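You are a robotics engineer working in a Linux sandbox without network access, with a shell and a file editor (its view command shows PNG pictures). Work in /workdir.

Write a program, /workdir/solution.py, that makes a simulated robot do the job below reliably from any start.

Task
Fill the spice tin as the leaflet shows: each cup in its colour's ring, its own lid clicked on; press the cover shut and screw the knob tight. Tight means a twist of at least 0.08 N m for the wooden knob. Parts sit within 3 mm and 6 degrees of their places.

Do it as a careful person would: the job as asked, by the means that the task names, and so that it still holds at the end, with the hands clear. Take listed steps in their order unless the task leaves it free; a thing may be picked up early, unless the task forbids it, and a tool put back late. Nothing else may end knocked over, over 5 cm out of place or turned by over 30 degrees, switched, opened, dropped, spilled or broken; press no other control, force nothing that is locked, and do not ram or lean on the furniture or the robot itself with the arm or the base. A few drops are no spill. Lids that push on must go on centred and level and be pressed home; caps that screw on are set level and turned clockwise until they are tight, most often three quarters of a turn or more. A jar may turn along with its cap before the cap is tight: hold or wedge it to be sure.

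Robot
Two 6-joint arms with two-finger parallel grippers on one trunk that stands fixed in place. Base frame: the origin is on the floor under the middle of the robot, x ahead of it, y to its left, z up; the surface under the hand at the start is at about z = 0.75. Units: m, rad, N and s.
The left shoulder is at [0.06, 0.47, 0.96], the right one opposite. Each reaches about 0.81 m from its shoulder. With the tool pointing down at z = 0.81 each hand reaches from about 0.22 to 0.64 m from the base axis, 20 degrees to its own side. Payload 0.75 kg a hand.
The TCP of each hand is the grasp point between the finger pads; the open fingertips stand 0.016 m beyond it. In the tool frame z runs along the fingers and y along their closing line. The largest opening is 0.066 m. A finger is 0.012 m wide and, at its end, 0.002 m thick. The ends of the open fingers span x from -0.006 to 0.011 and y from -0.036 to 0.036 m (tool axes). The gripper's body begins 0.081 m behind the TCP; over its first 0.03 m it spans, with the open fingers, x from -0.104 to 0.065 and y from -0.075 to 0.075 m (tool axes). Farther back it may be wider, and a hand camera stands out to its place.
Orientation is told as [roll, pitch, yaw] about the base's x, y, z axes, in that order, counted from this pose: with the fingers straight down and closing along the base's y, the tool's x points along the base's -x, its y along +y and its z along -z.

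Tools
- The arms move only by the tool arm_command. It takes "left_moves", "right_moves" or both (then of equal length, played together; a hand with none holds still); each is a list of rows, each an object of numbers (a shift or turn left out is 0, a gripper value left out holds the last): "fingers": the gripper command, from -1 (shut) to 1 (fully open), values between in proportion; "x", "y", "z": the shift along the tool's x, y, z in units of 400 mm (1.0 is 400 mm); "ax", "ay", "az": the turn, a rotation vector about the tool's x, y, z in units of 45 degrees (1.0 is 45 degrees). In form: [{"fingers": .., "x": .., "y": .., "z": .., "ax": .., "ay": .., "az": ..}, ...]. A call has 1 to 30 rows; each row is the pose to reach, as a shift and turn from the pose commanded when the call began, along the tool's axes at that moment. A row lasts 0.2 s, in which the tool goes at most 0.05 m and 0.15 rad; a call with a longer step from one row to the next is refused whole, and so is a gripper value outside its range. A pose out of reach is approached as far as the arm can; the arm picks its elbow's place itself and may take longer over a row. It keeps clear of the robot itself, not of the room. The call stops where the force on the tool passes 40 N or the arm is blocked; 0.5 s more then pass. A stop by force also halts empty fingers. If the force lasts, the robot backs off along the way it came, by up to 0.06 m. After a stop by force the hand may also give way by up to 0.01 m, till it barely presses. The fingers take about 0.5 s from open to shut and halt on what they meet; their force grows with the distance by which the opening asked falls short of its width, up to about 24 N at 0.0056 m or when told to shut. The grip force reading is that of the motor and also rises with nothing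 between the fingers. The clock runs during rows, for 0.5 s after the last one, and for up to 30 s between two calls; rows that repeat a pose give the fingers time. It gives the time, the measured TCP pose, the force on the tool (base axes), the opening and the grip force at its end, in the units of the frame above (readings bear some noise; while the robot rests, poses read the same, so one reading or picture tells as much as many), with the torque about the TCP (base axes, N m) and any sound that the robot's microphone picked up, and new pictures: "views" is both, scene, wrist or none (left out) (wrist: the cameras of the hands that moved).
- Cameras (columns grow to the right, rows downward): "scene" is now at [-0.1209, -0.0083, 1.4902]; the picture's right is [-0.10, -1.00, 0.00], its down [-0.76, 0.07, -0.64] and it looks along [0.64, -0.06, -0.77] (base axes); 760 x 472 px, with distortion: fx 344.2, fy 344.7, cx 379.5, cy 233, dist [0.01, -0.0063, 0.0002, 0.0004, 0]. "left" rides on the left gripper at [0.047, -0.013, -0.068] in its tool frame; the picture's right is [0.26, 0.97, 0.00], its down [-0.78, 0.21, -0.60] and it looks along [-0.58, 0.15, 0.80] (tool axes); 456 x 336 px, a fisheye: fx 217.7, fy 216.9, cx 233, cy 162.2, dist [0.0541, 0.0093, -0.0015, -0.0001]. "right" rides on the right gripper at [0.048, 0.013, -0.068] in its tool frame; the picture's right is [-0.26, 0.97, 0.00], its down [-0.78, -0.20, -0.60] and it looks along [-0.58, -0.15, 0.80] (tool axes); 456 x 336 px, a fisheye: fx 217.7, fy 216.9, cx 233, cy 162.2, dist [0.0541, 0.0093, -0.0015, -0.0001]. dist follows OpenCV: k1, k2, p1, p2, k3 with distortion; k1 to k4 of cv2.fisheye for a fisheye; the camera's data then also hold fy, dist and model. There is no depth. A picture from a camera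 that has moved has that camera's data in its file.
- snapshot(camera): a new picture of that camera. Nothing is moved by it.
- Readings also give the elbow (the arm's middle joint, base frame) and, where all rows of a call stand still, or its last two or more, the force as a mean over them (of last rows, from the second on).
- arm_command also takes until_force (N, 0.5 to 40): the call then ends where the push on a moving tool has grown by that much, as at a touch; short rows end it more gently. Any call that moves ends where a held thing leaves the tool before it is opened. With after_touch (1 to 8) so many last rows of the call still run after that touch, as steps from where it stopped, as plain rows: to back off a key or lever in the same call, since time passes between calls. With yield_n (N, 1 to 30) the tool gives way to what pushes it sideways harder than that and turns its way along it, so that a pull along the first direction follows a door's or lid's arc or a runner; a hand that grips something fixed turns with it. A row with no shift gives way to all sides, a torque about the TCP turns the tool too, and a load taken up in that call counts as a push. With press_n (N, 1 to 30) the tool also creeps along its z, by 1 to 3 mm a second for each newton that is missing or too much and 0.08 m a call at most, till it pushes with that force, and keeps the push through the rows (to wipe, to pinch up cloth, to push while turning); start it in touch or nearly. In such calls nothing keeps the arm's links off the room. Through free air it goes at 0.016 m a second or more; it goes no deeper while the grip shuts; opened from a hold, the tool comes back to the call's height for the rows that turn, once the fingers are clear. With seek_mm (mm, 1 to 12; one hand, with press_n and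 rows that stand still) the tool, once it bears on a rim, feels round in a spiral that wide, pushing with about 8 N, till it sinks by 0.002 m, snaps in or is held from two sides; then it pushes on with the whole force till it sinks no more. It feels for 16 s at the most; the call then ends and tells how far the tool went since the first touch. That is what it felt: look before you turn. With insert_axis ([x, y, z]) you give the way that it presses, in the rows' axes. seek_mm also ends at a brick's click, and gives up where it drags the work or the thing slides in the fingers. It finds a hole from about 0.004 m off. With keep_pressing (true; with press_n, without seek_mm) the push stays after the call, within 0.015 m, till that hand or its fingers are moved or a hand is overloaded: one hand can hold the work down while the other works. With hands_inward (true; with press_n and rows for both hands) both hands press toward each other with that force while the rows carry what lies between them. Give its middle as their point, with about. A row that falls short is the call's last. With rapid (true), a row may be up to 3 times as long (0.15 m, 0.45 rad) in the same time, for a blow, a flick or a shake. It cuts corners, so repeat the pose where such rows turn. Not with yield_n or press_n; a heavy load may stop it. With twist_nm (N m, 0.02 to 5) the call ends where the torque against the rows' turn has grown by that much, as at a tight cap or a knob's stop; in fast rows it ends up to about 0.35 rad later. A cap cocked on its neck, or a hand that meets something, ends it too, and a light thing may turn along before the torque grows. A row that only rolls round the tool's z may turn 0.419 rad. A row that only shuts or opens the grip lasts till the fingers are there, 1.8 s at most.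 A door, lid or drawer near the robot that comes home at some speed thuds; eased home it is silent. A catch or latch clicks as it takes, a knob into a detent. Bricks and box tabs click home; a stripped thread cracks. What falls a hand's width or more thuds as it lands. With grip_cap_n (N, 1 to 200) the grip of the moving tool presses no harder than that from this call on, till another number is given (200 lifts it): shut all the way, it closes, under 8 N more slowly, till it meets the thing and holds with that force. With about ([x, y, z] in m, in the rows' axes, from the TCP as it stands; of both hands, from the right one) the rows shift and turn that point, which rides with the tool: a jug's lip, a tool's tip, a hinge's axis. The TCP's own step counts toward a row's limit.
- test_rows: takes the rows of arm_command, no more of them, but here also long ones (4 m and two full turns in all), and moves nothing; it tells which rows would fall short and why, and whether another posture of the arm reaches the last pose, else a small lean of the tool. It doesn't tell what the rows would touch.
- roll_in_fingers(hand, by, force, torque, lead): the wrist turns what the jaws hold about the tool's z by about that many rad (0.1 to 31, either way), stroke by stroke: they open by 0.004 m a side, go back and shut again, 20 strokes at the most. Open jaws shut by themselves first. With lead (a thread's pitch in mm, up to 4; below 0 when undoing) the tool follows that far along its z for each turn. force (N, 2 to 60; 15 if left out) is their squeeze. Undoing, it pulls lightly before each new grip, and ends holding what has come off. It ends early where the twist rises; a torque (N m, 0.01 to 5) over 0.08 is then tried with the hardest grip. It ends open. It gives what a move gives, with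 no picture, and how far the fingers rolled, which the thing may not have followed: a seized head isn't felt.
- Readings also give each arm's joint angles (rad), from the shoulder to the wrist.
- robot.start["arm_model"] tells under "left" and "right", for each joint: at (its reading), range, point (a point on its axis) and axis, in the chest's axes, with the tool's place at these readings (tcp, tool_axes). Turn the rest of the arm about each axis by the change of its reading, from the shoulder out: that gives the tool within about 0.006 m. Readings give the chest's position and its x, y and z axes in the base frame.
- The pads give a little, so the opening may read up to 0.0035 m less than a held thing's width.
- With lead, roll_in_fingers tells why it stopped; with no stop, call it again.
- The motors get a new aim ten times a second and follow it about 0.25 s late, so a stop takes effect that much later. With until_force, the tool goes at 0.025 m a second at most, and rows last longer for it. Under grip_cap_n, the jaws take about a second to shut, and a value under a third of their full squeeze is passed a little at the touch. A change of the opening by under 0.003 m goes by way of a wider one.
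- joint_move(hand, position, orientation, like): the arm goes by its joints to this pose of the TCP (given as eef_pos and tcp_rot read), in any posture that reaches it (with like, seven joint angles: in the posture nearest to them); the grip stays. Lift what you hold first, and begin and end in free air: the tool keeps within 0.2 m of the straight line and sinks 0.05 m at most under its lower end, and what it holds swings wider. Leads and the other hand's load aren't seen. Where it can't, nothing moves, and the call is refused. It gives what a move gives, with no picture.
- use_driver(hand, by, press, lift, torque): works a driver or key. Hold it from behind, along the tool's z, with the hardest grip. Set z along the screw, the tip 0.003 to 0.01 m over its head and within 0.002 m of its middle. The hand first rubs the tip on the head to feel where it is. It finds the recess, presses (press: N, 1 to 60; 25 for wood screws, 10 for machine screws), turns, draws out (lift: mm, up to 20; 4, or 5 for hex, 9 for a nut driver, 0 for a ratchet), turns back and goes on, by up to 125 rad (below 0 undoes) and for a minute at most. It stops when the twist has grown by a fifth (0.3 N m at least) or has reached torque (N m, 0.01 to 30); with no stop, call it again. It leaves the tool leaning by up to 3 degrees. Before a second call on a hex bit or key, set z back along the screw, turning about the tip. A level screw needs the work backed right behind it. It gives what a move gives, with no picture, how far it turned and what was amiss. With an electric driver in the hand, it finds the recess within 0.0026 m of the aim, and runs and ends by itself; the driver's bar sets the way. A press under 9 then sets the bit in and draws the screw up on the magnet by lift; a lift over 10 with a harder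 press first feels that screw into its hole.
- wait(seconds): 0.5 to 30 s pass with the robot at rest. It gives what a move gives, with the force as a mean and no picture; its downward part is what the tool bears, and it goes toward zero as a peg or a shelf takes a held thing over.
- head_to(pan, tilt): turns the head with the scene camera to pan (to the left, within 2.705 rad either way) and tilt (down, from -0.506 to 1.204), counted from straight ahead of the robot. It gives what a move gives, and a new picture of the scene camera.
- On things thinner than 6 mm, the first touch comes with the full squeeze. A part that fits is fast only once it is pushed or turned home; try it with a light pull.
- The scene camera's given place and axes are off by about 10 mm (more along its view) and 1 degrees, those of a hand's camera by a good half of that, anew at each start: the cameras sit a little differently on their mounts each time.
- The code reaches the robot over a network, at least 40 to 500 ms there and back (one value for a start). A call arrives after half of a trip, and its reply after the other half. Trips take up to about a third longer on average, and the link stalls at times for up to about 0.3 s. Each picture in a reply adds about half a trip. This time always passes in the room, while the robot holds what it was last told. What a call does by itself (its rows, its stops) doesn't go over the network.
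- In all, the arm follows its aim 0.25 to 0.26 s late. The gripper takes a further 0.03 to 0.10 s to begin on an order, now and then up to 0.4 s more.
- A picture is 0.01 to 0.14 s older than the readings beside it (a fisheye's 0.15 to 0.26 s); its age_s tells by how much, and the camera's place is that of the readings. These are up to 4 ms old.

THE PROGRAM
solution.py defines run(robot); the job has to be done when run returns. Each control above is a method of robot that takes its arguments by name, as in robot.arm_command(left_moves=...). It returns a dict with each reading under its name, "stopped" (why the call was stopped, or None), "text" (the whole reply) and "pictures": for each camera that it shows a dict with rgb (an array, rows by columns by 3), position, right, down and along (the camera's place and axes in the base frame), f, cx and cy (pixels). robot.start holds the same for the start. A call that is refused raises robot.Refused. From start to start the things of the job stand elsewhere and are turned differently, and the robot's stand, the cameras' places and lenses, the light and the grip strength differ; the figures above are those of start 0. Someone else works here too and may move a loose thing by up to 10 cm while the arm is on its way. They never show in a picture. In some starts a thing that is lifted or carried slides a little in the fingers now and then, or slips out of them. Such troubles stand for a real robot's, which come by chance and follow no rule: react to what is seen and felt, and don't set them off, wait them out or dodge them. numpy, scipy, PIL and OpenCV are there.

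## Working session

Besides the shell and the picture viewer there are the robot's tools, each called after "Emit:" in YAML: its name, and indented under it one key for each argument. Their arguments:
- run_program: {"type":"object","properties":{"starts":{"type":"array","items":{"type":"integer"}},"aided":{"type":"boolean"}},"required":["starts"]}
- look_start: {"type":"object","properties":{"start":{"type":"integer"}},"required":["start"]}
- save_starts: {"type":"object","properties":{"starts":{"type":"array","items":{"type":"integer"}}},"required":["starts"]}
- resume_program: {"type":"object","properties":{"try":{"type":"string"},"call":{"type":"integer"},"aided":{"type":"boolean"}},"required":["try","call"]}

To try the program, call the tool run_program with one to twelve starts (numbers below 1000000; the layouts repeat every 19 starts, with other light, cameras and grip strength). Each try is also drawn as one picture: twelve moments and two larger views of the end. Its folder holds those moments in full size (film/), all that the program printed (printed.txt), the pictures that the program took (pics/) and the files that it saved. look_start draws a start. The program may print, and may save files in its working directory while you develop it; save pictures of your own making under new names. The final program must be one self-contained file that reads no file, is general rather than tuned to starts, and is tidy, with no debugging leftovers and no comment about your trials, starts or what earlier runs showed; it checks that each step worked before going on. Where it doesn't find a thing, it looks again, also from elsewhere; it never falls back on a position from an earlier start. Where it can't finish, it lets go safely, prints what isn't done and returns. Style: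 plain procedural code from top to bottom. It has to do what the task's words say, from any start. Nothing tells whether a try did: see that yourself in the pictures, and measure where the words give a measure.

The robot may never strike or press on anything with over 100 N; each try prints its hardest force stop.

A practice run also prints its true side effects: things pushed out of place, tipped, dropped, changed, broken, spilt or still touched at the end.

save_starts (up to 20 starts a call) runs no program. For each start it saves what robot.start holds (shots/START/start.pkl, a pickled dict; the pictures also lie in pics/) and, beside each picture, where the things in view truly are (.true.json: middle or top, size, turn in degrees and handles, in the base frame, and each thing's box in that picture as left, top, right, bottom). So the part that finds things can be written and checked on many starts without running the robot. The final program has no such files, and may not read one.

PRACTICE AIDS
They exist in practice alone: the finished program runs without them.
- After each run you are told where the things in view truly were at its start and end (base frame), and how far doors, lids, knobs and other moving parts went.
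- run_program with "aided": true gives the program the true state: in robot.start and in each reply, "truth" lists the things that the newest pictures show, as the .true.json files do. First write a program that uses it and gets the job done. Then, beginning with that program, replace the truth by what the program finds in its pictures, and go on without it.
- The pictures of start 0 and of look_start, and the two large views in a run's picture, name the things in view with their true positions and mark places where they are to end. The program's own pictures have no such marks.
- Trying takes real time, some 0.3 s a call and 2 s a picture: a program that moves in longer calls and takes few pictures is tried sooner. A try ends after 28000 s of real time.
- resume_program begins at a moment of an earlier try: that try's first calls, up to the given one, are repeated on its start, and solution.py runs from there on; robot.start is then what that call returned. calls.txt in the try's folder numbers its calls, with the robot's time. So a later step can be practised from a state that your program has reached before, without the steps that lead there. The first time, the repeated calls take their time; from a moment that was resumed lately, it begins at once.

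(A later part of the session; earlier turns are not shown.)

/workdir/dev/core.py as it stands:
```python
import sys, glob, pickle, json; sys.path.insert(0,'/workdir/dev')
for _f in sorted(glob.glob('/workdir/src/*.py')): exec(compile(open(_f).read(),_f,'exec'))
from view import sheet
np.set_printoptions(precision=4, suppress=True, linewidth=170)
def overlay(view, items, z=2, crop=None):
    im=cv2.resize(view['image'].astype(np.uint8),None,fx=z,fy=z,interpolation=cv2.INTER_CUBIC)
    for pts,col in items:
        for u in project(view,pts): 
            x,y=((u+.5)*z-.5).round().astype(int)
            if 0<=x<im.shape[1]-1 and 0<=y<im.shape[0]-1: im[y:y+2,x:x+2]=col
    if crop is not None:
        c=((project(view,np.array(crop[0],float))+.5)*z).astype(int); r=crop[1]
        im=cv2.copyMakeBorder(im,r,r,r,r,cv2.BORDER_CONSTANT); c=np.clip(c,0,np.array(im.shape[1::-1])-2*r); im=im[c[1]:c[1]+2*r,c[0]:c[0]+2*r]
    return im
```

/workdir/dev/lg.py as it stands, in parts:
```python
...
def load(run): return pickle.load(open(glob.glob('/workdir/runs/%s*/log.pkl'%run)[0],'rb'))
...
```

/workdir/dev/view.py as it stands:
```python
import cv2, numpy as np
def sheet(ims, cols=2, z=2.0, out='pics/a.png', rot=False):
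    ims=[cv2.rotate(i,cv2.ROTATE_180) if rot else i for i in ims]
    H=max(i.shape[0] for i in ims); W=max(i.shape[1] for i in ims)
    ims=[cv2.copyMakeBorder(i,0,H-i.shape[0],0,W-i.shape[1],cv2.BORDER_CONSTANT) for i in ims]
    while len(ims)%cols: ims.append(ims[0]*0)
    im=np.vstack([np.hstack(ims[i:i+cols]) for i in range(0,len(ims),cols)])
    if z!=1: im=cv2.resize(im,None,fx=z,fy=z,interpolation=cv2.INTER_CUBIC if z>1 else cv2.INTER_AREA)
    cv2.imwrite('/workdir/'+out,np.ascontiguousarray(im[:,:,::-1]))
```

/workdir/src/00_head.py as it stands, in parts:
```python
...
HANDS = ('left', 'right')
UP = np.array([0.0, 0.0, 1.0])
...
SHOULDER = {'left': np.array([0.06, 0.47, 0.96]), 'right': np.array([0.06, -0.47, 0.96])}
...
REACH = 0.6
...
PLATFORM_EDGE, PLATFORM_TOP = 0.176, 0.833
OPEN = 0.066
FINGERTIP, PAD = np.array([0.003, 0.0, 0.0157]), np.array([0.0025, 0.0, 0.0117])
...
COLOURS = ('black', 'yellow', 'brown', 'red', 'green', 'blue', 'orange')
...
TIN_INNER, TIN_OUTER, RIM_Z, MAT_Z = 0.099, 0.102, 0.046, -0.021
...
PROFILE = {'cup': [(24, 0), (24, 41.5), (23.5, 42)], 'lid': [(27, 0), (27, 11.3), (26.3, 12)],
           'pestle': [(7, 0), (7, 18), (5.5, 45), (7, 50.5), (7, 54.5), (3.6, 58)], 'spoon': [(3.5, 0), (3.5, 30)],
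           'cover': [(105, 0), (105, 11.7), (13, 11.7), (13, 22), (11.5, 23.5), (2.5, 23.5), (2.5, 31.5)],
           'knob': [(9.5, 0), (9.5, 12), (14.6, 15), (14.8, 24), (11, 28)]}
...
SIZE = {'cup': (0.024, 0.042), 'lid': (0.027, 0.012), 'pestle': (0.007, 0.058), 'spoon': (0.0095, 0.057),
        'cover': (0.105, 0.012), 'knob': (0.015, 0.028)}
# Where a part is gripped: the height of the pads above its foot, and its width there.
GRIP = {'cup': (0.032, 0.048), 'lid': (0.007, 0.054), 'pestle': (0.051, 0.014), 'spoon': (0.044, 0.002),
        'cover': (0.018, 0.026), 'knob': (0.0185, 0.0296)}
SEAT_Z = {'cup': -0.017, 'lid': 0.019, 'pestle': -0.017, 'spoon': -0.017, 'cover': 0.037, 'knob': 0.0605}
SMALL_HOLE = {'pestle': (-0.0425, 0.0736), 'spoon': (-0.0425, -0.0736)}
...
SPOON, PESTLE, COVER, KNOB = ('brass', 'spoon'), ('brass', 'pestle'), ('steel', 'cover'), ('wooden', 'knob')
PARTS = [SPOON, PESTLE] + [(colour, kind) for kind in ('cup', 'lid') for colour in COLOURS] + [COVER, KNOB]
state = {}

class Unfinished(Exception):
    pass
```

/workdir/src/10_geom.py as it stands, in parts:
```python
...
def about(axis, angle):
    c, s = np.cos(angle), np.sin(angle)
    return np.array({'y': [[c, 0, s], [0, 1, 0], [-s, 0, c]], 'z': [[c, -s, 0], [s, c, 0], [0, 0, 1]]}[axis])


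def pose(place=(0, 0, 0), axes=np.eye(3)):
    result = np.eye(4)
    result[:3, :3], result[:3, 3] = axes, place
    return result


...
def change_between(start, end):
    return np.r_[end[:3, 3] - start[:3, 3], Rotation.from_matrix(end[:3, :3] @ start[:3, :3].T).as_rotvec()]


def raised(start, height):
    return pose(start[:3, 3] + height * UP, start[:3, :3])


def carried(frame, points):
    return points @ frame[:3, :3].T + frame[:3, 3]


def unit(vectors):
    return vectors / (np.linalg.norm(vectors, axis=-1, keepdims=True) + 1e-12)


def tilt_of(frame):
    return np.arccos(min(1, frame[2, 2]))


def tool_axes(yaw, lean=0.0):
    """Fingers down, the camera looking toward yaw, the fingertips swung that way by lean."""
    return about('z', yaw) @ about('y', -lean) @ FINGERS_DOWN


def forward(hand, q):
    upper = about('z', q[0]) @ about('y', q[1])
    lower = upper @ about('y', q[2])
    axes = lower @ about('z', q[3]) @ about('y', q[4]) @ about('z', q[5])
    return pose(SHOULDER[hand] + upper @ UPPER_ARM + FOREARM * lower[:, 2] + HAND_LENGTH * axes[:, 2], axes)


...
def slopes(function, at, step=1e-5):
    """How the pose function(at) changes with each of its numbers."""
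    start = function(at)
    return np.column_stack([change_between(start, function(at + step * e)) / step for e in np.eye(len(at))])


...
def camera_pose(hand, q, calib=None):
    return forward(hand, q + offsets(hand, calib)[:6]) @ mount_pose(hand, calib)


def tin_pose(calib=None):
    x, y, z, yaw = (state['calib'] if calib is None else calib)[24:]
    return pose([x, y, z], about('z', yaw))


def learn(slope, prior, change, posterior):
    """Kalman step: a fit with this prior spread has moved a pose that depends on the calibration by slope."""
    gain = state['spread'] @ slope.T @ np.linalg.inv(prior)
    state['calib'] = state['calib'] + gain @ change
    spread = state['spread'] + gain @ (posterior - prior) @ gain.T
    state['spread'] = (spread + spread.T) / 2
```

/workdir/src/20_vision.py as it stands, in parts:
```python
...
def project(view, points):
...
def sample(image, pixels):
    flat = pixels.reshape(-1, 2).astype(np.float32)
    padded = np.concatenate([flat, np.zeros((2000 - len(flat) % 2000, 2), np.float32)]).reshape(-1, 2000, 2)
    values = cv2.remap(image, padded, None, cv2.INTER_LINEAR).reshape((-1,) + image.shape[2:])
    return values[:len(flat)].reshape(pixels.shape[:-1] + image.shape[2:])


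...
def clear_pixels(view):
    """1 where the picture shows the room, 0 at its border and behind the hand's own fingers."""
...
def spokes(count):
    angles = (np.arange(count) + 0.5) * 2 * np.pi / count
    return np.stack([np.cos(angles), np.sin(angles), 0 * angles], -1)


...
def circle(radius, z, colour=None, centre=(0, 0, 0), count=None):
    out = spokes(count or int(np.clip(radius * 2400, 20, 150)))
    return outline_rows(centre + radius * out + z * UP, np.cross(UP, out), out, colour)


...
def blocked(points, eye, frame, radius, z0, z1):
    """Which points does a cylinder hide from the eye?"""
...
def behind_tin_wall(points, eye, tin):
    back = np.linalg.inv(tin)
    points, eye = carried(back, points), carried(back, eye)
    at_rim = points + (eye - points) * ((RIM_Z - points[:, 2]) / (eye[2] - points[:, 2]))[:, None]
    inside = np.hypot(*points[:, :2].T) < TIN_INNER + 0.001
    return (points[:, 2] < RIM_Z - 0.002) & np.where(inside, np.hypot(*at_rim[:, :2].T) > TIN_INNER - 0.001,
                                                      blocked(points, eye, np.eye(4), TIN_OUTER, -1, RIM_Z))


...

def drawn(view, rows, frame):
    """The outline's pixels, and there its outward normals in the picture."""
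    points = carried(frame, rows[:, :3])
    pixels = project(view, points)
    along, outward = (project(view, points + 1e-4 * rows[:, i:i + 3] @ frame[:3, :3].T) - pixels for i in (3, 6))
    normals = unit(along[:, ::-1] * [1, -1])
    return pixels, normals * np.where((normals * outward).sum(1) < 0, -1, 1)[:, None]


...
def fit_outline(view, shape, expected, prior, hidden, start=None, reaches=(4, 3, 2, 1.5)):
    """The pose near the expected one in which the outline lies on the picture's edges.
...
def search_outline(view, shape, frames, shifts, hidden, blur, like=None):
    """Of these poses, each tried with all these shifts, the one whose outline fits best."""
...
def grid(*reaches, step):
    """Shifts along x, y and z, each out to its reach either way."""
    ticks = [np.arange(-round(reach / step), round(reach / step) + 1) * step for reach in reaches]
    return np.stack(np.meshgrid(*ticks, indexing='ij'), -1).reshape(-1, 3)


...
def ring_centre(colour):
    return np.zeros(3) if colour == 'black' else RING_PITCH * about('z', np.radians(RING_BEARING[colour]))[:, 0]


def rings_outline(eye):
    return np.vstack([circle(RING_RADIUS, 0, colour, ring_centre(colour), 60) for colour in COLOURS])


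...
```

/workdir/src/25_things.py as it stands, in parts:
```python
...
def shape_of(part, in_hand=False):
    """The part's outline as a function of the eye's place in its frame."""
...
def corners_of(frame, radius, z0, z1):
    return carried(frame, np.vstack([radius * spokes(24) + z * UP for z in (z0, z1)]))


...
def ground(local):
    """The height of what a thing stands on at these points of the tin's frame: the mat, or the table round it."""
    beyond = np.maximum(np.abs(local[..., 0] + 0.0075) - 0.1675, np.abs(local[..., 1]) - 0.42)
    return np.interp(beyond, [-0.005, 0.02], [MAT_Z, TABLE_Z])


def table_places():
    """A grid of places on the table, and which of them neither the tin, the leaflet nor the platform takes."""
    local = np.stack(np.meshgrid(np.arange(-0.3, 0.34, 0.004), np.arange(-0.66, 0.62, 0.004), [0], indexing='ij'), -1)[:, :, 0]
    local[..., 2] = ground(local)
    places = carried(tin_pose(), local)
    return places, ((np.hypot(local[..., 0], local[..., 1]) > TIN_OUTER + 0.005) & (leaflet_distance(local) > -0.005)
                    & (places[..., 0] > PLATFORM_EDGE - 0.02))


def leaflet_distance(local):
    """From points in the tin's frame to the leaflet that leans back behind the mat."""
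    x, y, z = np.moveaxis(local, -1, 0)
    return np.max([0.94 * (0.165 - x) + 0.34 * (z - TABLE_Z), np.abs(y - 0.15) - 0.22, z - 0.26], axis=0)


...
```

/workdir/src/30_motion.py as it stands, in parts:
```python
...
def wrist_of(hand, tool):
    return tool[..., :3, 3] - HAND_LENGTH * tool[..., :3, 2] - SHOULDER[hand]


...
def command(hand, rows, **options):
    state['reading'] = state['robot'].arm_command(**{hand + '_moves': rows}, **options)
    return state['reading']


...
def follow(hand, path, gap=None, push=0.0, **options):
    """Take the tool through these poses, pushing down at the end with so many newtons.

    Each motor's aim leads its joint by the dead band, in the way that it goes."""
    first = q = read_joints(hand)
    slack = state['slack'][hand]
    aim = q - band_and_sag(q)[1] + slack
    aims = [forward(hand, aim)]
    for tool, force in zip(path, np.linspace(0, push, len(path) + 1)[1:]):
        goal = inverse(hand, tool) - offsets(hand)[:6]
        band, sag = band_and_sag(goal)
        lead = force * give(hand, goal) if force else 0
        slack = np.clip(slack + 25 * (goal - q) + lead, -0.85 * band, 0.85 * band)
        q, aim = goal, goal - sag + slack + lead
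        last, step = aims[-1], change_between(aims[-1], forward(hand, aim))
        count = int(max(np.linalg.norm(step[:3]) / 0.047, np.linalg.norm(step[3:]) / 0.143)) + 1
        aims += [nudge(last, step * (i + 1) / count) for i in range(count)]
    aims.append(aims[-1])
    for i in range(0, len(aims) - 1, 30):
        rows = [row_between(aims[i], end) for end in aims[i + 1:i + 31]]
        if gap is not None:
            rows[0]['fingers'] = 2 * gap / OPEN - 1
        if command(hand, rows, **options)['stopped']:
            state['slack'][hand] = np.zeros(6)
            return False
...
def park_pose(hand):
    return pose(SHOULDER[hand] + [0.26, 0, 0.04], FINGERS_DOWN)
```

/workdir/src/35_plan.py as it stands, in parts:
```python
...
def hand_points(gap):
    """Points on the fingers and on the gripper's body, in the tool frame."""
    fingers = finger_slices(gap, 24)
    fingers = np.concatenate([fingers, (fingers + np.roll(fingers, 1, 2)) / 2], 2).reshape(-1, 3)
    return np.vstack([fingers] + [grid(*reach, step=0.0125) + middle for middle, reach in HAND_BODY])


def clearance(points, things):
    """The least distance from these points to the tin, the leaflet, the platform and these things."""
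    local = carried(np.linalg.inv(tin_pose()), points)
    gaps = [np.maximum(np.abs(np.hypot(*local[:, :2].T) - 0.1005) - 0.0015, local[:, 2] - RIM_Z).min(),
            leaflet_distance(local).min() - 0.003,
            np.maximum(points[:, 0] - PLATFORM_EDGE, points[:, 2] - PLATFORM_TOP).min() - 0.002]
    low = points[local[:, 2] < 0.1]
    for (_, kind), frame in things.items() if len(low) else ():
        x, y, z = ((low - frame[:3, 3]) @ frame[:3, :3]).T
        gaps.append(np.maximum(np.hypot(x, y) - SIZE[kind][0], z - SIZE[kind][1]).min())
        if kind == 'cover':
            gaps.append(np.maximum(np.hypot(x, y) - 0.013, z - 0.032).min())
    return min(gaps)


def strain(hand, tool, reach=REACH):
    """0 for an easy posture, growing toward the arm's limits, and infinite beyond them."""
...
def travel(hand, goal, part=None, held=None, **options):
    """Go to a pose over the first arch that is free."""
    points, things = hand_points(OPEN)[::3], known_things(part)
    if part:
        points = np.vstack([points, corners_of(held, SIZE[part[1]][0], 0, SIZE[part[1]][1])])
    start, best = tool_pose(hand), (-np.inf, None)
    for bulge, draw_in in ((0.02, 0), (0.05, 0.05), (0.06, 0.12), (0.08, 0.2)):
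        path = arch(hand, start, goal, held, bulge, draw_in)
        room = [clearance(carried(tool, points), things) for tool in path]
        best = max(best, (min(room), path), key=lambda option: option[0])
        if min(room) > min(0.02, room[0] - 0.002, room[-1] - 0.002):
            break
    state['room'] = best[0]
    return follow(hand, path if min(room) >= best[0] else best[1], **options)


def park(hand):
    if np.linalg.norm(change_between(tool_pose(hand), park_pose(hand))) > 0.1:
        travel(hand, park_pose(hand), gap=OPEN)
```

```bash
cd /workdir; cp -r src dev/src_v1; python - <<'E'
s=open('src/00_head.py').read()
s=s.replace("""'cover': (0.105, 0.012), 'knob': (0.015, 0.028)}
# Where""","""'cover': (0.105, 0.012), 'knob': (0.015, 0.028), 'sleeve': (0.012, 0.016)}
# Where""")
s=s.replace("'cover': 0.037, 'knob': 0.0605}","""'cover': 0.0375, 'knob': 0.063}
# How far over its seat a part can first touch what it goes in or on.
ENTRY = {'cup': 0.017, 'lid': 0.006, 'pestle': 0.017, 'spoon': 0.017, 'cover': 0.0085, 'knob': 0.006}
THREAD_PITCH, TIGHT = 0.001, 0.14""")
s=s.replace("'knob': (0.0185, 0.0296)}","'knob': (0.018, 0.0296)}")
s=s.replace("""class Unfinished(Exception):
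    pass
""",'''class Setback(Exception):
    """A step did not work, and may be tried again."""
''')
open('src/00_head.py','w').write(s)

s=open('src/20_vision.py').read()
s=s.replace("""    return (points[:, 2] < RIM_Z - 0.002) & np.where(inside, np.hypot(*at_rim[:, :2].T) > TIN_INNER - 0.001,
                                                      blocked(points, eye, np.eye(4), TIN_OUTER, -1, RIM_Z))""",
"""    covered = (np.hypot(*at_rim[:, :2].T) > TIN_INNER - 0.001) | (points[:, 2] < -0.002)
    return (points[:, 2] < RIM_Z - 0.002) & np.where(inside, covered, blocked(points, eye, np.eye(4), TIN_OUTER, -1, RIM_Z))""")
s=s.replace("def drawn(view, rows, frame):",'''def moved_outline(shape, frame, eye):
    """The outline of a thing that has this pose."""
    rows = shape(carried(np.linalg.inv(frame), eye))
    return np.hstack([carried(frame, rows[:, :3]), rows[:, 3:6] @ frame[:3, :3].T, rows[:, 6:9] @ frame[:3, :3].T, rows[:, 9:]])


def drawn(view, rows, frame):''')
open('src/20_vision.py','w').write(s)

s=open('src/30_motion.py').read()
s=s.replace("""    state['reading'] = state['robot'].arm_command(**{hand + '_moves': rows}, **options)
""","""    state['reading'] = state['robot'].arm_command(**{hand + '_moves': rows}, **options)
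    state['snapped'] |= 'snap' in str(state['reading'].get('heard'))
""")
s=s.replace("""        count = int(max(np.linalg.norm(step[:3]) / 0.047, np.linalg.norm(step[3:]) / 0.143)) + 1
""","""        count = int(max(np.linalg.norm(step[:3]) / 0.047, np.linalg.norm(step[3:]) / turn_per_row)) + 1
""")
s=s.replace("""    aims = [forward(hand, aim)]
""","""    aims, turn_per_row = [forward(hand, aim)], 0.43 if options.get('rapid') else 0.143
""")
open('src/30_motion.py','w').write(s)

s=open('src/35_plan.py').read()
s=s.replace("""            leaflet_distance(local).min() - 0.003,
""","""            leaflet_distance(local).min() - 0.003, 2 * (local[:, 2] - ground(local)).min(),
""")
s=s.replace("""        gaps.append(np.maximum(np.hypot(x, y) - SIZE[kind][0], z - SIZE[kind][1]).min())
""","""        gaps.append(np.max([np.hypot(x, y) - SIZE[kind][0], z - SIZE[kind][1], -z], axis=0).min())
""")
s=s.replace("""    return follow(hand, path if min(room) >= best[0] else best[1], **options)
""","""    if not follow(hand, path if min(room) >= best[0] else best[1], **options):
        raise Setback(f"the {hand} arm {state['reading']['stopped']}")
""")
s=s.replace("""        travel(hand, park_pose(hand), gap=OPEN)
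""","""        travel(hand, park_pose(hand))
""")
open('src/35_plan.py','w').write(s)
E
cat > src/28_tin.py <<'E'


def where(part):
    return tin_pose() @ state['placed'][part] if part in state['placed'] else state['loose'].get(part)


def known_things(but=None):
    return {thing: where(thing) for thing in (*state['loose'], *state['placed']) if thing != but}


def hidden_behind(things, points, eye):
    result = np.zeros(len(points), bool)
    for (_, kind), frame in things.items():
        result |= blocked(points, eye, frame, SIZE[kind][0] + 0.001, 0, SIZE[kind][1] + 0.001)
    return result


def hidden_by(things):
    """The test for points that the tin's wall, the robot's platform or one of these things hides."""
    def hidden(points, eye):
        at_platform = points + (eye - points) * ((PLATFORM_TOP - points[:, 2]) / (eye[2] - points[:, 2]))[:, None]
        return (behind_tin_wall(points, eye, tin_pose()) | (at_platform[:, 0] < PLATFORM_EDGE + 0.003)
                | hidden_behind(things, points, eye))
    return hidden


def mat_colour(view):
    points = carried(tin_pose(), np.vstack([radius * spokes(60) + MAT_Z * UP for radius in (0.13, 0.15)]))
    pixels = project(view, points[~behind_tin_wall(points, view['frame'][:3, 3], tin_pose())])
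    return np.percentile(sample(view['image'], pixels)[sample(clear_pixels(view), pixels) > 0.99], 70, axis=0)


def tin_outline(eye):
    """The outline of the tin with what has been put in or on it."""
    placed = state['placed']
    if COVER in placed:
        return moved_outline(shape_of(COVER), placed[COVER], eye)
    outlines = {part: moved_outline(shape_of(part), frame, eye)[::2] for part, frame in placed.items() if part[0] in COLOURS}
    outlines['rings'] = rings_outline(eye)
    outlines['rim'] = np.vstack([circle(radius, RIM_Z, count=70) for radius in (TIN_INNER, TIN_OUTER)])
    return np.vstack([rows[~hidden_behind({part: at for part, at in placed.items() if part != own}, rows[:, :3], eye)]
                      for own, rows in outlines.items()])


def tin_may_have_slid(distance):
    state['spread'][24:, 24:] += np.diag([distance, distance, 0, 5 * distance]) ** 2


def calibrate_on_tin(view, in_front=None, start=None):
    """Learn from the tin in a hand's picture, and set the picture's camera as that tells."""
    hand, tin, hidden = view['hand'], tin_pose(), hidden_by({**state['loose'], **(in_front or {})})
    slope = slopes(lambda calib: view['frame'] @ np.linalg.inv(camera_pose(hand, view['q'], calib)) @ tin_pose(calib),
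                   state['calib'])
    prior = slope @ state['spread'] @ slope.T + np.diag([0.0006] * 3 + [0.002] * 3) ** 2
    seen, posterior, share, count = fit_outline(view, tin_outline, tin, prior, hidden, start)
    state['fit'] = (share, count, change_between(tin, seen))
    if share < 0.5 or count < 25:
        return False
    learn(slope, prior, change_between(tin, seen), posterior)
    view['frame'] = tin_pose() @ np.linalg.inv(seen) @ view['frame']
    return True


def tie_view(view, in_front=None):
    """Calibrate on the tin; if it is in plain view and does not fit where it was, search for it round there."""
    if calibrate_on_tin(view, in_front):
        return True
    tin, hidden = tin_pose(), hidden_by({**state['loose'], **(in_front or {})})
    start = search_outline(view, tin_outline, [tin], grid(0.02, 0.02, 0, step=0.001), hidden, 1.2)
    share, count = fit_outline(view, tin_outline, start, np.diag([0.002] * 3 + [0.01] * 3) ** 2, hidden)[2:]
    if share < 0.62 or count < 45:
        return False
    tin_may_have_slid(np.linalg.norm((start - tin)[:3, 3]))
    return calibrate_on_tin(view, in_front, start)
E
cat > src/36_grips.py <<'E'


def seat_in_tin(part):
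    colour, kind = part
    x, y = ring_centre(colour)[:2] if kind in ('cup', 'lid') else SMALL_HOLE.get(kind, (0, 0))
    return pose([x, y, SEAT_Z[kind]], about('z', -np.pi / 2 if kind == 'spoon' else 0))


def grip_pose(kind, yaw, lean):
    """The tool's pose in the frame of the part that it holds."""
    axes = tool_axes(yaw, lean)
    return pose(GRIP[kind][0] * UP - axes @ PAD, axes)


def body_points(kind, frame):
    if kind == 'cover':
        return corners_of(frame, SIZE[kind][0], 0, SIZE[kind][1])
    profile = np.array(PROFILE[kind] + [(3.5, 57)] * (kind == 'spoon')) / 1000
    return carried(frame, np.vstack([radius * spokes(24) + z * UP for radius, z in profile]))


def resting(kind, place, axes):
    """The part turned like this, with its middle over this place and its lowest point on it."""
    frame = pose(place - axes @ (SIZE[kind][1] / 2 * UP), axes)
    return raised(frame, place[2] - body_points(kind, frame)[:, 2].min())


def carry_height(kind, frame):
    """How far a part at this pose must rise to pass over the tin."""
    return max(0.02, tin_pose()[2, 3] + RIM_Z + 0.012 - body_points(kind, frame)[:, 2].min())


def things_round(part, frame):
    """What a hand must mind that holds the part at this pose."""
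    return {other: at for other, at in known_things(part).items()
            if np.linalg.norm((at - frame)[:2, 3]) < 0.15 + SIZE[other[1]][0]
            and not (other in state['placed'] and other == (part[0], 'cup'))}


def posture_cost(hand, kind, frame, tool, rise):
    """How awkward this pose of the tool is, at the part and when lifted, and how badly its camera sees the part's foot."""
    lean, camera = np.arccos(min(1, -tool[2, 2])), carried(tool, state['mount'][hand][:3, 3])
    cost = max(strain(hand, tool), strain(hand, raised(tool, rise))) + 0.75 * lean + 2 * max(0, tool[2, 0])
    if cost < np.inf and np.linalg.norm((frame - tin_pose())[:2, 3]) < TIN_INNER:
        foot = frame[:3, 3] + ENTRY[kind] * UP + SIZE[kind][0] * unit((camera - frame[:3, 3]) * [1, 1, 0])
        cost += 0.5 * behind_tin_wall(foot[None], camera, tin_pose())[0] if kind != 'cover' else 0
        if kind == 'knob':
            cost += 2 * lean + max(strain(hand, turned_about(frame, tool, angle)) for angle in (-1.2, -2.4))
    return cost


def turned_about(frame, tool, angle):
    """The tool's pose turned about the upright line through the frame's origin."""
    return pose(frame[:3, 3]) @ pose(axes=about('z', angle)) @ pose(-frame[:3, 3]) @ tool


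def cramp_cost(points, things):
    return np.interp(clearance(points, things), [-0.002, 0.002, 0.006, 0.015], [8, 1, 0.2, 0], np.inf)


def holds(part, frame, spare):
    """For each hand and lean toward the part's axis, the cheapest way to hold the part at this pose: cost and yaw."""
    kind, things, result = part[1], things_round(part, frame), {}
    points, rise = hand_points(min(OPEN, GRIP[kind][1] + spare)), carry_height(kind, frame)
    yaws = np.radians(np.arange(-180, 180, 180 if kind == 'spoon' else 7.5))
    spins = np.array([pose(axes=about('z', yaw)) for yaw in yaws])
    for lean in np.arange(-31, 32) / 10:
        tools = frame @ spins @ grip_pose(kind, 0, lean)
        fit = (tools[:, 2, 2] < -0.52) & (tools[:, 2, 0] < 0.72) & (np.abs(tools[:, 2, 1]) < 0.35)
        for hand in HANDS:
            within = np.flatnonzero(fit & (np.linalg.norm(wrist_of(hand, tools), axis=1) < REACH))
            for cost, i in sorted((posture_cost(hand, kind, frame, tools[i], rise), i) for i in within):
                if cost >= result.get((hand, lean), (np.inf,))[0]:
                    break
                cost += cramp_cost(carried(tools[i], points), things)
                if cost < result.get((hand, lean), (np.inf,))[0]:
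                    result[hand, lean] = (cost, yaws[i])
    return result


def free_places(part, count):
    """Places on the mat with room for the part, those first that both hands reach best."""
    radius = max(SIZE[part[1]][0], SIZE[part[1]][1] / 2)
    local = grid(0.14, 0.38, 0, step=0.01) + [-0.01, 0, MAT_Z]
    places = carried(tin_pose(), local)
    room = np.min([np.hypot(*local[:, :2].T) - TIN_OUTER - 0.005, leaflet_distance(local), places[:, 0] - PLATFORM_EDGE - 0.02]
                  + [np.hypot(*(places - at[:3, 3])[:, :2].T) - SIZE[other[1]][0]
                     for other, at in known_things(part).items()], axis=0) - radius
    far = np.max([np.linalg.norm(places - SHOULDER[hand], axis=1) for hand in HANDS], axis=0) - np.minimum(room, 0.04)
    chosen = []
    for i in np.argsort(far):
        if room[i] > 0.015 and len(chosen) < count and all(np.linalg.norm(places[i] - other) > 0.055 for other in chosen):
            chosen.append(places[i])
    return chosen


def stopovers(part, start):
    """Poses in which the part can be left for the other hand or for another grip."""
    if part == SPOON and tilt_of(start) < 0.6 and PESTLE not in state['placed']:
        hole = tin_pose() @ seat_in_tin(PESTLE)
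        return [hole @ pose(axes=about('z', yaw)) for yaw in np.radians(np.arange(-180, 180, 30))]
    attitudes = [np.eye(3)]
    if tilt_of(start) > 0.6:
        attitudes += [about('z', yaw) @ about('y', np.pi / 2) for yaw in np.radians(np.arange(0, 360, 60))]
    if tilt_of(start) > 2.4:
        attitudes.append(about('y', np.pi))
    return [resting(part[1], place, axes) for place in free_places(part, 8) for axes in attitudes]


def cheapest_leg(taking, leaving):
    return min(((taking[key][0] + leaving[key][0], key) for key in taking if key in leaving), default=(np.inf, None))


def plan_leg(part):
    """The first leg of the part's cheapest route to its seat, straight or by way of stopovers."""
    start, seat = where(part), tin_pose() @ seat_in_tin(part)
    taking, goals, leaving, to_go = holds(part, start, 0.014), [seat], [holds(part, seat, 0.006)], [0]
    if cheapest_leg(taking, leaving[0])[0] > 3.5:
        goals += stopovers(part, start)
        leaving += [holds(part, goal, 0.014) for goal in goals[1:]]
        legs = np.array([[cheapest_leg(one, other)[0] for other in leaving] for one in leaving])
        to_go = np.r_[0, np.full(len(goals) - 1, np.inf)]
        for _ in range(3):
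            to_go = np.minimum(to_go, 1.5 + (legs + to_go).min(1))
    cost, best = min((cheapest_leg(taking, one)[0] + to_go[i], i) for i, one in enumerate(leaving))
    if cost == np.inf:
        return None
    key = cheapest_leg(taking, leaving[best])[1]
    return dict(cost=cost, hand=key[0], lean=key[1], take_cost=taking[key][0], take_yaw=taking[key][1],
                leave_yaw=leaving[best][key][1], stopover=goals[best] if best else None)
E
cat > dev/pg.py <<'E'
exec(open('/workdir/dev/core.py').read())
import time
LAY=pickle.load(open('dev/lay.pkl','rb'))
st=pickle.load(open('runs/010_start22/views.pkl','rb'))[0]; state['mount']=st['mount']
for i in map(int,sys.argv[1:]):
    tin,loose=LAY[i]; state['calib']=np.r_[np.zeros(24),tin[:3,3],0]; state['loose']=dict(loose); state['placed']={}
    for p in (SPOON,PESTLE): state['loose'][p[1],'sleeve']=loose[p]
    if i in (3,4,6,16): state['loose'][KNOB]=pose(tin[:3,3]+[.141,-.005,MAT_Z])
    if i==5: state['loose'][KNOB]=resting('knob',tin[:3,3]+[.213,-.155,-.03],about('y',np.pi))
    if i==12: state['loose'][KNOB]=pose(tin[:3,3]+[.268,-.146,-.03])
    if i==15: state['loose'][KNOB]=pose(tin[:3,3]+[.215,-.12,-.03])
    t0=time.time(); out=[]
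    for p in PARTS:
        s=[]
        for k in range(5):
            leg=plan_leg(p)
            if leg is None: s.append('NONE'); break
            s.append('%s%.1f/%.1f'%(leg['hand'][0].upper(),leg['cost'],leg['lean']))
            if leg['stopover'] is None: break
            state['loose'][p]=leg['stopover']
        if len(s)>1 or leg is None or leg['cost']>3: out.append('%s%s:%s'%(p[0][:3],p[1][0],'>'.join(s)))
        state['placed'][p]=seat_in_tin(p); del state['loose'][p]
    print(i,tin[:2,3].round(2),'%.0fs'%(time.time()-t0),' '.join(out),flush=True)
E
(python dev/pg.py 0 1 2 3 4 5 6 7 8 > /tmp/a.txt 2>&1 &  OMP_NUM_THREADS=1 python dev/pg.py 9 10 11 12 13 14 15 16 17 18 > /tmp/b.txt 2>&1; wait); cat /tmp/a.txt /tmp/b.txt
```

```text
0 [ 0.45 -0.06] 17s brap:L3.0/0.3>R0.9/0.3 grec:L2.7/0.0>R1.2/0.3 bluc:L2.7/0.0>R1.2/0.1 brol:L2.7/0.0>R0.8/0.0 blul:L3.6/0.1
1 [ 0.35 -0.01] 9s 
2 [ 0.45 -0.16] 16s bras:L10.8/0.6>R1.6/0.6 yelc:L2.0/0.1>R0.3/0.1 bluc:L2.8/0.1>R1.2/0.1 blal:L3.8/0.3>R0.4/0.0 brol:L3.1/0.0>R0.5/0.0 blul:L4.5/0.0>R2.6/0.0
3 [ 0.45 -0.01] 9s grec:L3.8/0.0>R2.3/-0.1 redl:R3.3/0.5 wook:NONE
4 [ 0.4  -0.01] 10s wook:NONE
5 [ 0.45 -0.06] 23s brap:L3.0/0.3>R0.9/0.3 grec:L2.9/0.0>R1.2/0.3 brol:L2.7/0.0>R0.8/0.0 blul:L3.5/0.1 wook:R8.6/2.5>L4.3/1.0>R0.5/0.0
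6 [ 0.45 -0.11] 17s broc:L1.9/0.0>R0.4/0.0 grec:L2.6/0.0>R1.0/0.3 bluc:L2.7/0.0>R1.2/0.1 blal:L3.1/0.1>R0.4/0.0 blul:L4.5/0.0>R2.6/0.0 wook:NONE
7 [ 0.4  -0.01] 7s 
8 [ 0.4  -0.06] 10s grec:L2.6/0.0>R1.1/0.3
9 [ 0.4  -0.06] 13s grec:L2.6/0.0>R1.1/0.4 wook:L4.5/0.4>R0.3/0.0
10 [ 0.45 -0.16] 15s bras:L10.8/0.6>R1.6/0.6 bluc:L2.7/0.0>R1.2/0.1 blal:L2.2/0.0>R0.4/0.0 blul:L6.3/0.3>R2.6/0.0 wook:R3.6/-0.3
11 [0.4  0.04] 8s redl:R3.3/0.5
12 [ 0.35 -0.11] 9s bluc:L2.9/0.0>R1.4/0.4 blul:L3.4/0.1
13 [ 0.4  -0.01] 8s 
14 [ 0.35 -0.01] 9s 
15 [ 0.5  -0.11] 20s bras:L11.0/0.6>R1.6/0.6 brap:L3.5/0.6>R0.9/0.3 blac:L2.5/0.0>R1.0/0.5 yelc:L3.0/0.4>R0.8/0.4 broc:L3.1/0.1>R1.4/0.3 grec:L2.7/0.0>R1.2/0.3 bluc:L2.8/0.0>R1.3/0.2 blal:L3.2/0.1>R0.5/0.0 brol:L3.3/0.0>R1.4/0.1 blul:L4.5/0.0>R2.6/0.0 wook:R3.0/0.6
16 [ 0.35 -0.01] 10s wook:NONE
17 [0.45 0.04] 15s yell:R3.1/0.0>L1.1/0.1 redl:R2.9/0.0>L1.0/0.0 grel:R3.7/0.0 wook:R3.9/0.9>L0.8/0.0
18 [ 0.4  -0.16] 14s bras:L10.9/0.4>R1.6/0.6 bluc:L2.7/0.0>R1.2/0.1 blal:L2.6/0.0>R0.4/0.0 blul:L4.5/0.0>R2.6/0.0
```

```bash
cd /workdir; python - <<'E'
import re
s=open('src/10_geom.py').read()
s=s.replace("def learn(slope",'''def mat_pose():
    """The frame of the mat and the leaflet: where the tin stood at first."""
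    return tin_pose() @ state['mat']


def learn(slope''')
open('src/10_geom.py','w').write(s)
s=open('src/25_things.py').read()
s=s.replace("at these points of the tin's frame","at these points of the mat's frame").replace("From points in the tin's frame to the leaflet","From points in the mat's frame to the leaflet")
s=s.replace("""which of them neither the tin, the leaflet nor the platform takes.""","which of them neither the leaflet nor the platform takes.")
s=s.replace("""    places = carried(tin_pose(), local)
    return places, ((np.hypot(local[..., 0], local[..., 1]) > TIN_OUTER + 0.005) & (leaflet_distance(local) > -0.005)
                    & (places[..., 0] > PLATFORM_EDGE - 0.02))
""","""    places = carried(mat_pose(), local)
    return places, (leaflet_distance(local) > -0.005) & (places[..., 0] > PLATFORM_EDGE - 0.02)
""")
open('src/25_things.py','w').write(s)
s=open('src/35_plan.py').read()
s=s.replace("""    local = carried(np.linalg.inv(tin_pose()), points)
    gaps""","""    local, on_mat = (carried(np.linalg.inv(frame), points) for frame in (tin_pose(), mat_pose()))
    gaps""")
s=s.replace("leaflet_distance(local).min() - 0.003, 2 * (local[:, 2] - ground(local)).min(),","leaflet_distance(on_mat).min() - 0.003, 2 * (on_mat[:, 2] - ground(on_mat)).min(),")
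open('src/35_plan.py','w').write(s)
s=open('src/36_grips.py').read()
s=s.replace("""    places = carried(tin_pose(), local)
    room = np.min([np.hypot(*local[:, :2].T) - TIN_OUTER - 0.005, leaflet_distance(local), places[:, 0] - PLATFORM_EDGE - 0.02]
""","""    places = carried(mat_pose(), local)
    room = np.min([np.hypot(*(places - tin_pose()[:3, 3])[:, :2].T) - TIN_OUTER - 0.005, leaflet_distance(local),
                   places[:, 0] - PLATFORM_EDGE - 0.02]
""")
s=s.replace("""        hole = tin_pose() @ seat_in_tin(PESTLE)
""","""        hole = tin_pose() @ pose(seat_in_tin(PESTLE)[:3, 3] * [0.975, 0.975, 1])
""")
open('src/36_grips.py','w').write(s)
s=open('src/00_head.py').read()
s=s.replace("'spoon': (0.044, 0.002)","'spoon': (0.049, 0.003)")
open('src/00_head.py','w').write(s)
s=open('dev/pg.py').read()
s=s.replace("state['mount']=st['mount']","state['mount']=st['mount']; state['mat']=np.eye(4)")
open('dev/pg.py','w').write(s)
E
cat > dev/pg2.py <<'E'
exec(open('/workdir/dev/pg.py').read().split('for i in map')[0])
for i in (2,6,15,18):
    tin,loose=LAY[i]; state['calib']=np.r_[np.zeros(24),tin[:3,3],0]; state['loose']=dict(loose); state['placed']={}
    for k in range(2):
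        leg=plan_leg(SPOON); print(i,{k:(round(float(v),2) if isinstance(v,float) else v) for k,v in leg.items() if k!='stopover'})
        if leg['stopover'] is None: break
        state['loose'][SPOON]=leg['stopover']
for i in (3,4,6,16):
    tin,loose=LAY[i]; state['placed']={p:seat_in_tin(p) for p in PARTS[:-1]}
    state['loose']={KNOB:pose(tin[:3,3]+[.141,-.005,MAT_Z])}
    for p in (SPOON,PESTLE): state['loose'][p[1],'sleeve']=loose[p]
    for d in (0.015,0.025,0.035):
        out=[]
        for a in (120,150,180,210,240):
            sh=d*about('z',np.radians(a))[:,0]; state['calib']=np.r_[np.zeros(24),tin[:3,3]+sh,0]; state['mat']=pose(-sh)
            h=holds(KNOB,where(KNOB),0.014); out.append('%d:%.1f'%(a,min([v[0] for v in h.values()],default=99)))
        print(i,d,*out)
E
python dev/pg2.py
```

```text
2 {'cost': 10.87, 'hand': 'left', 'lean': 0.5, 'take_cost': 0.45, 'take_yaw': 0.0, 'leave_yaw': 0.0}
2 {'cost': 1.5, 'hand': 'right', 'lean': 0.6, 'take_cost': 0.6, 'take_yaw': -3.14, 'leave_yaw': 0.0}
6 {'cost': 2.12, 'hand': 'left', 'lean': 1.0, 'take_cost': 0.79, 'take_yaw': 0.0, 'leave_yaw': 0.0}
15 {'cost': 11.11, 'hand': 'left', 'lean': 0.5, 'take_cost': 0.64, 'take_yaw': 0.0, 'leave_yaw': 0.0}
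15 {'cost': 1.55, 'hand': 'right', 'lean': 0.6, 'take_cost': 0.63, 'take_yaw': -3.14, 'leave_yaw': 0.0}
18 {'cost': 9.69, 'hand': 'left', 'lean': 0.3, 'take_cost': 0.28, 'take_yaw': 0.0, 'leave_yaw': 0.0}
18 {'cost': 1.53, 'hand': 'right', 'lean': 0.6, 'take_cost': 0.6, 'take_yaw': -3.14, 'leave_yaw': 0.0}
3 0.015 120:99.0 150:99.0 180:99.0 210:99.0 240:99.0
3 0.025 120:99.0 150:99.0 180:99.0 210:99.0 240:99.0
3 0.035 120:5.0 150:4.4 180:7.5 210:7.6 240:99.0
4 0.015 120:99.0 150:99.0 180:99.0 210:99.0 240:99.0
4 0.025 120:99.0 150:8.2 180:4.2 210:4.2 240:99.0
4 0.035 120:5.7 150:3.9 180:1.7 210:1.7 240:4.2
6 0.015 120:4.7 150:1.4 180:1.2 210:1.3 240:5.3
6 0.025 120:1.5 150:1.1 180:1.1 210:1.1 240:1.2
6 0.035 120:1.2 150:1.1 180:1.1 210:1.1 240:1.1
16 0.015 120:4.7 150:1.4 180:1.2 210:1.3 240:1.9
16 0.025 120:1.5 150:1.1 180:1.0 210:1.0 240:1.2
16 0.035 120:1.2 150:1.0 180:1.0 210:1.0 240:1.0
```

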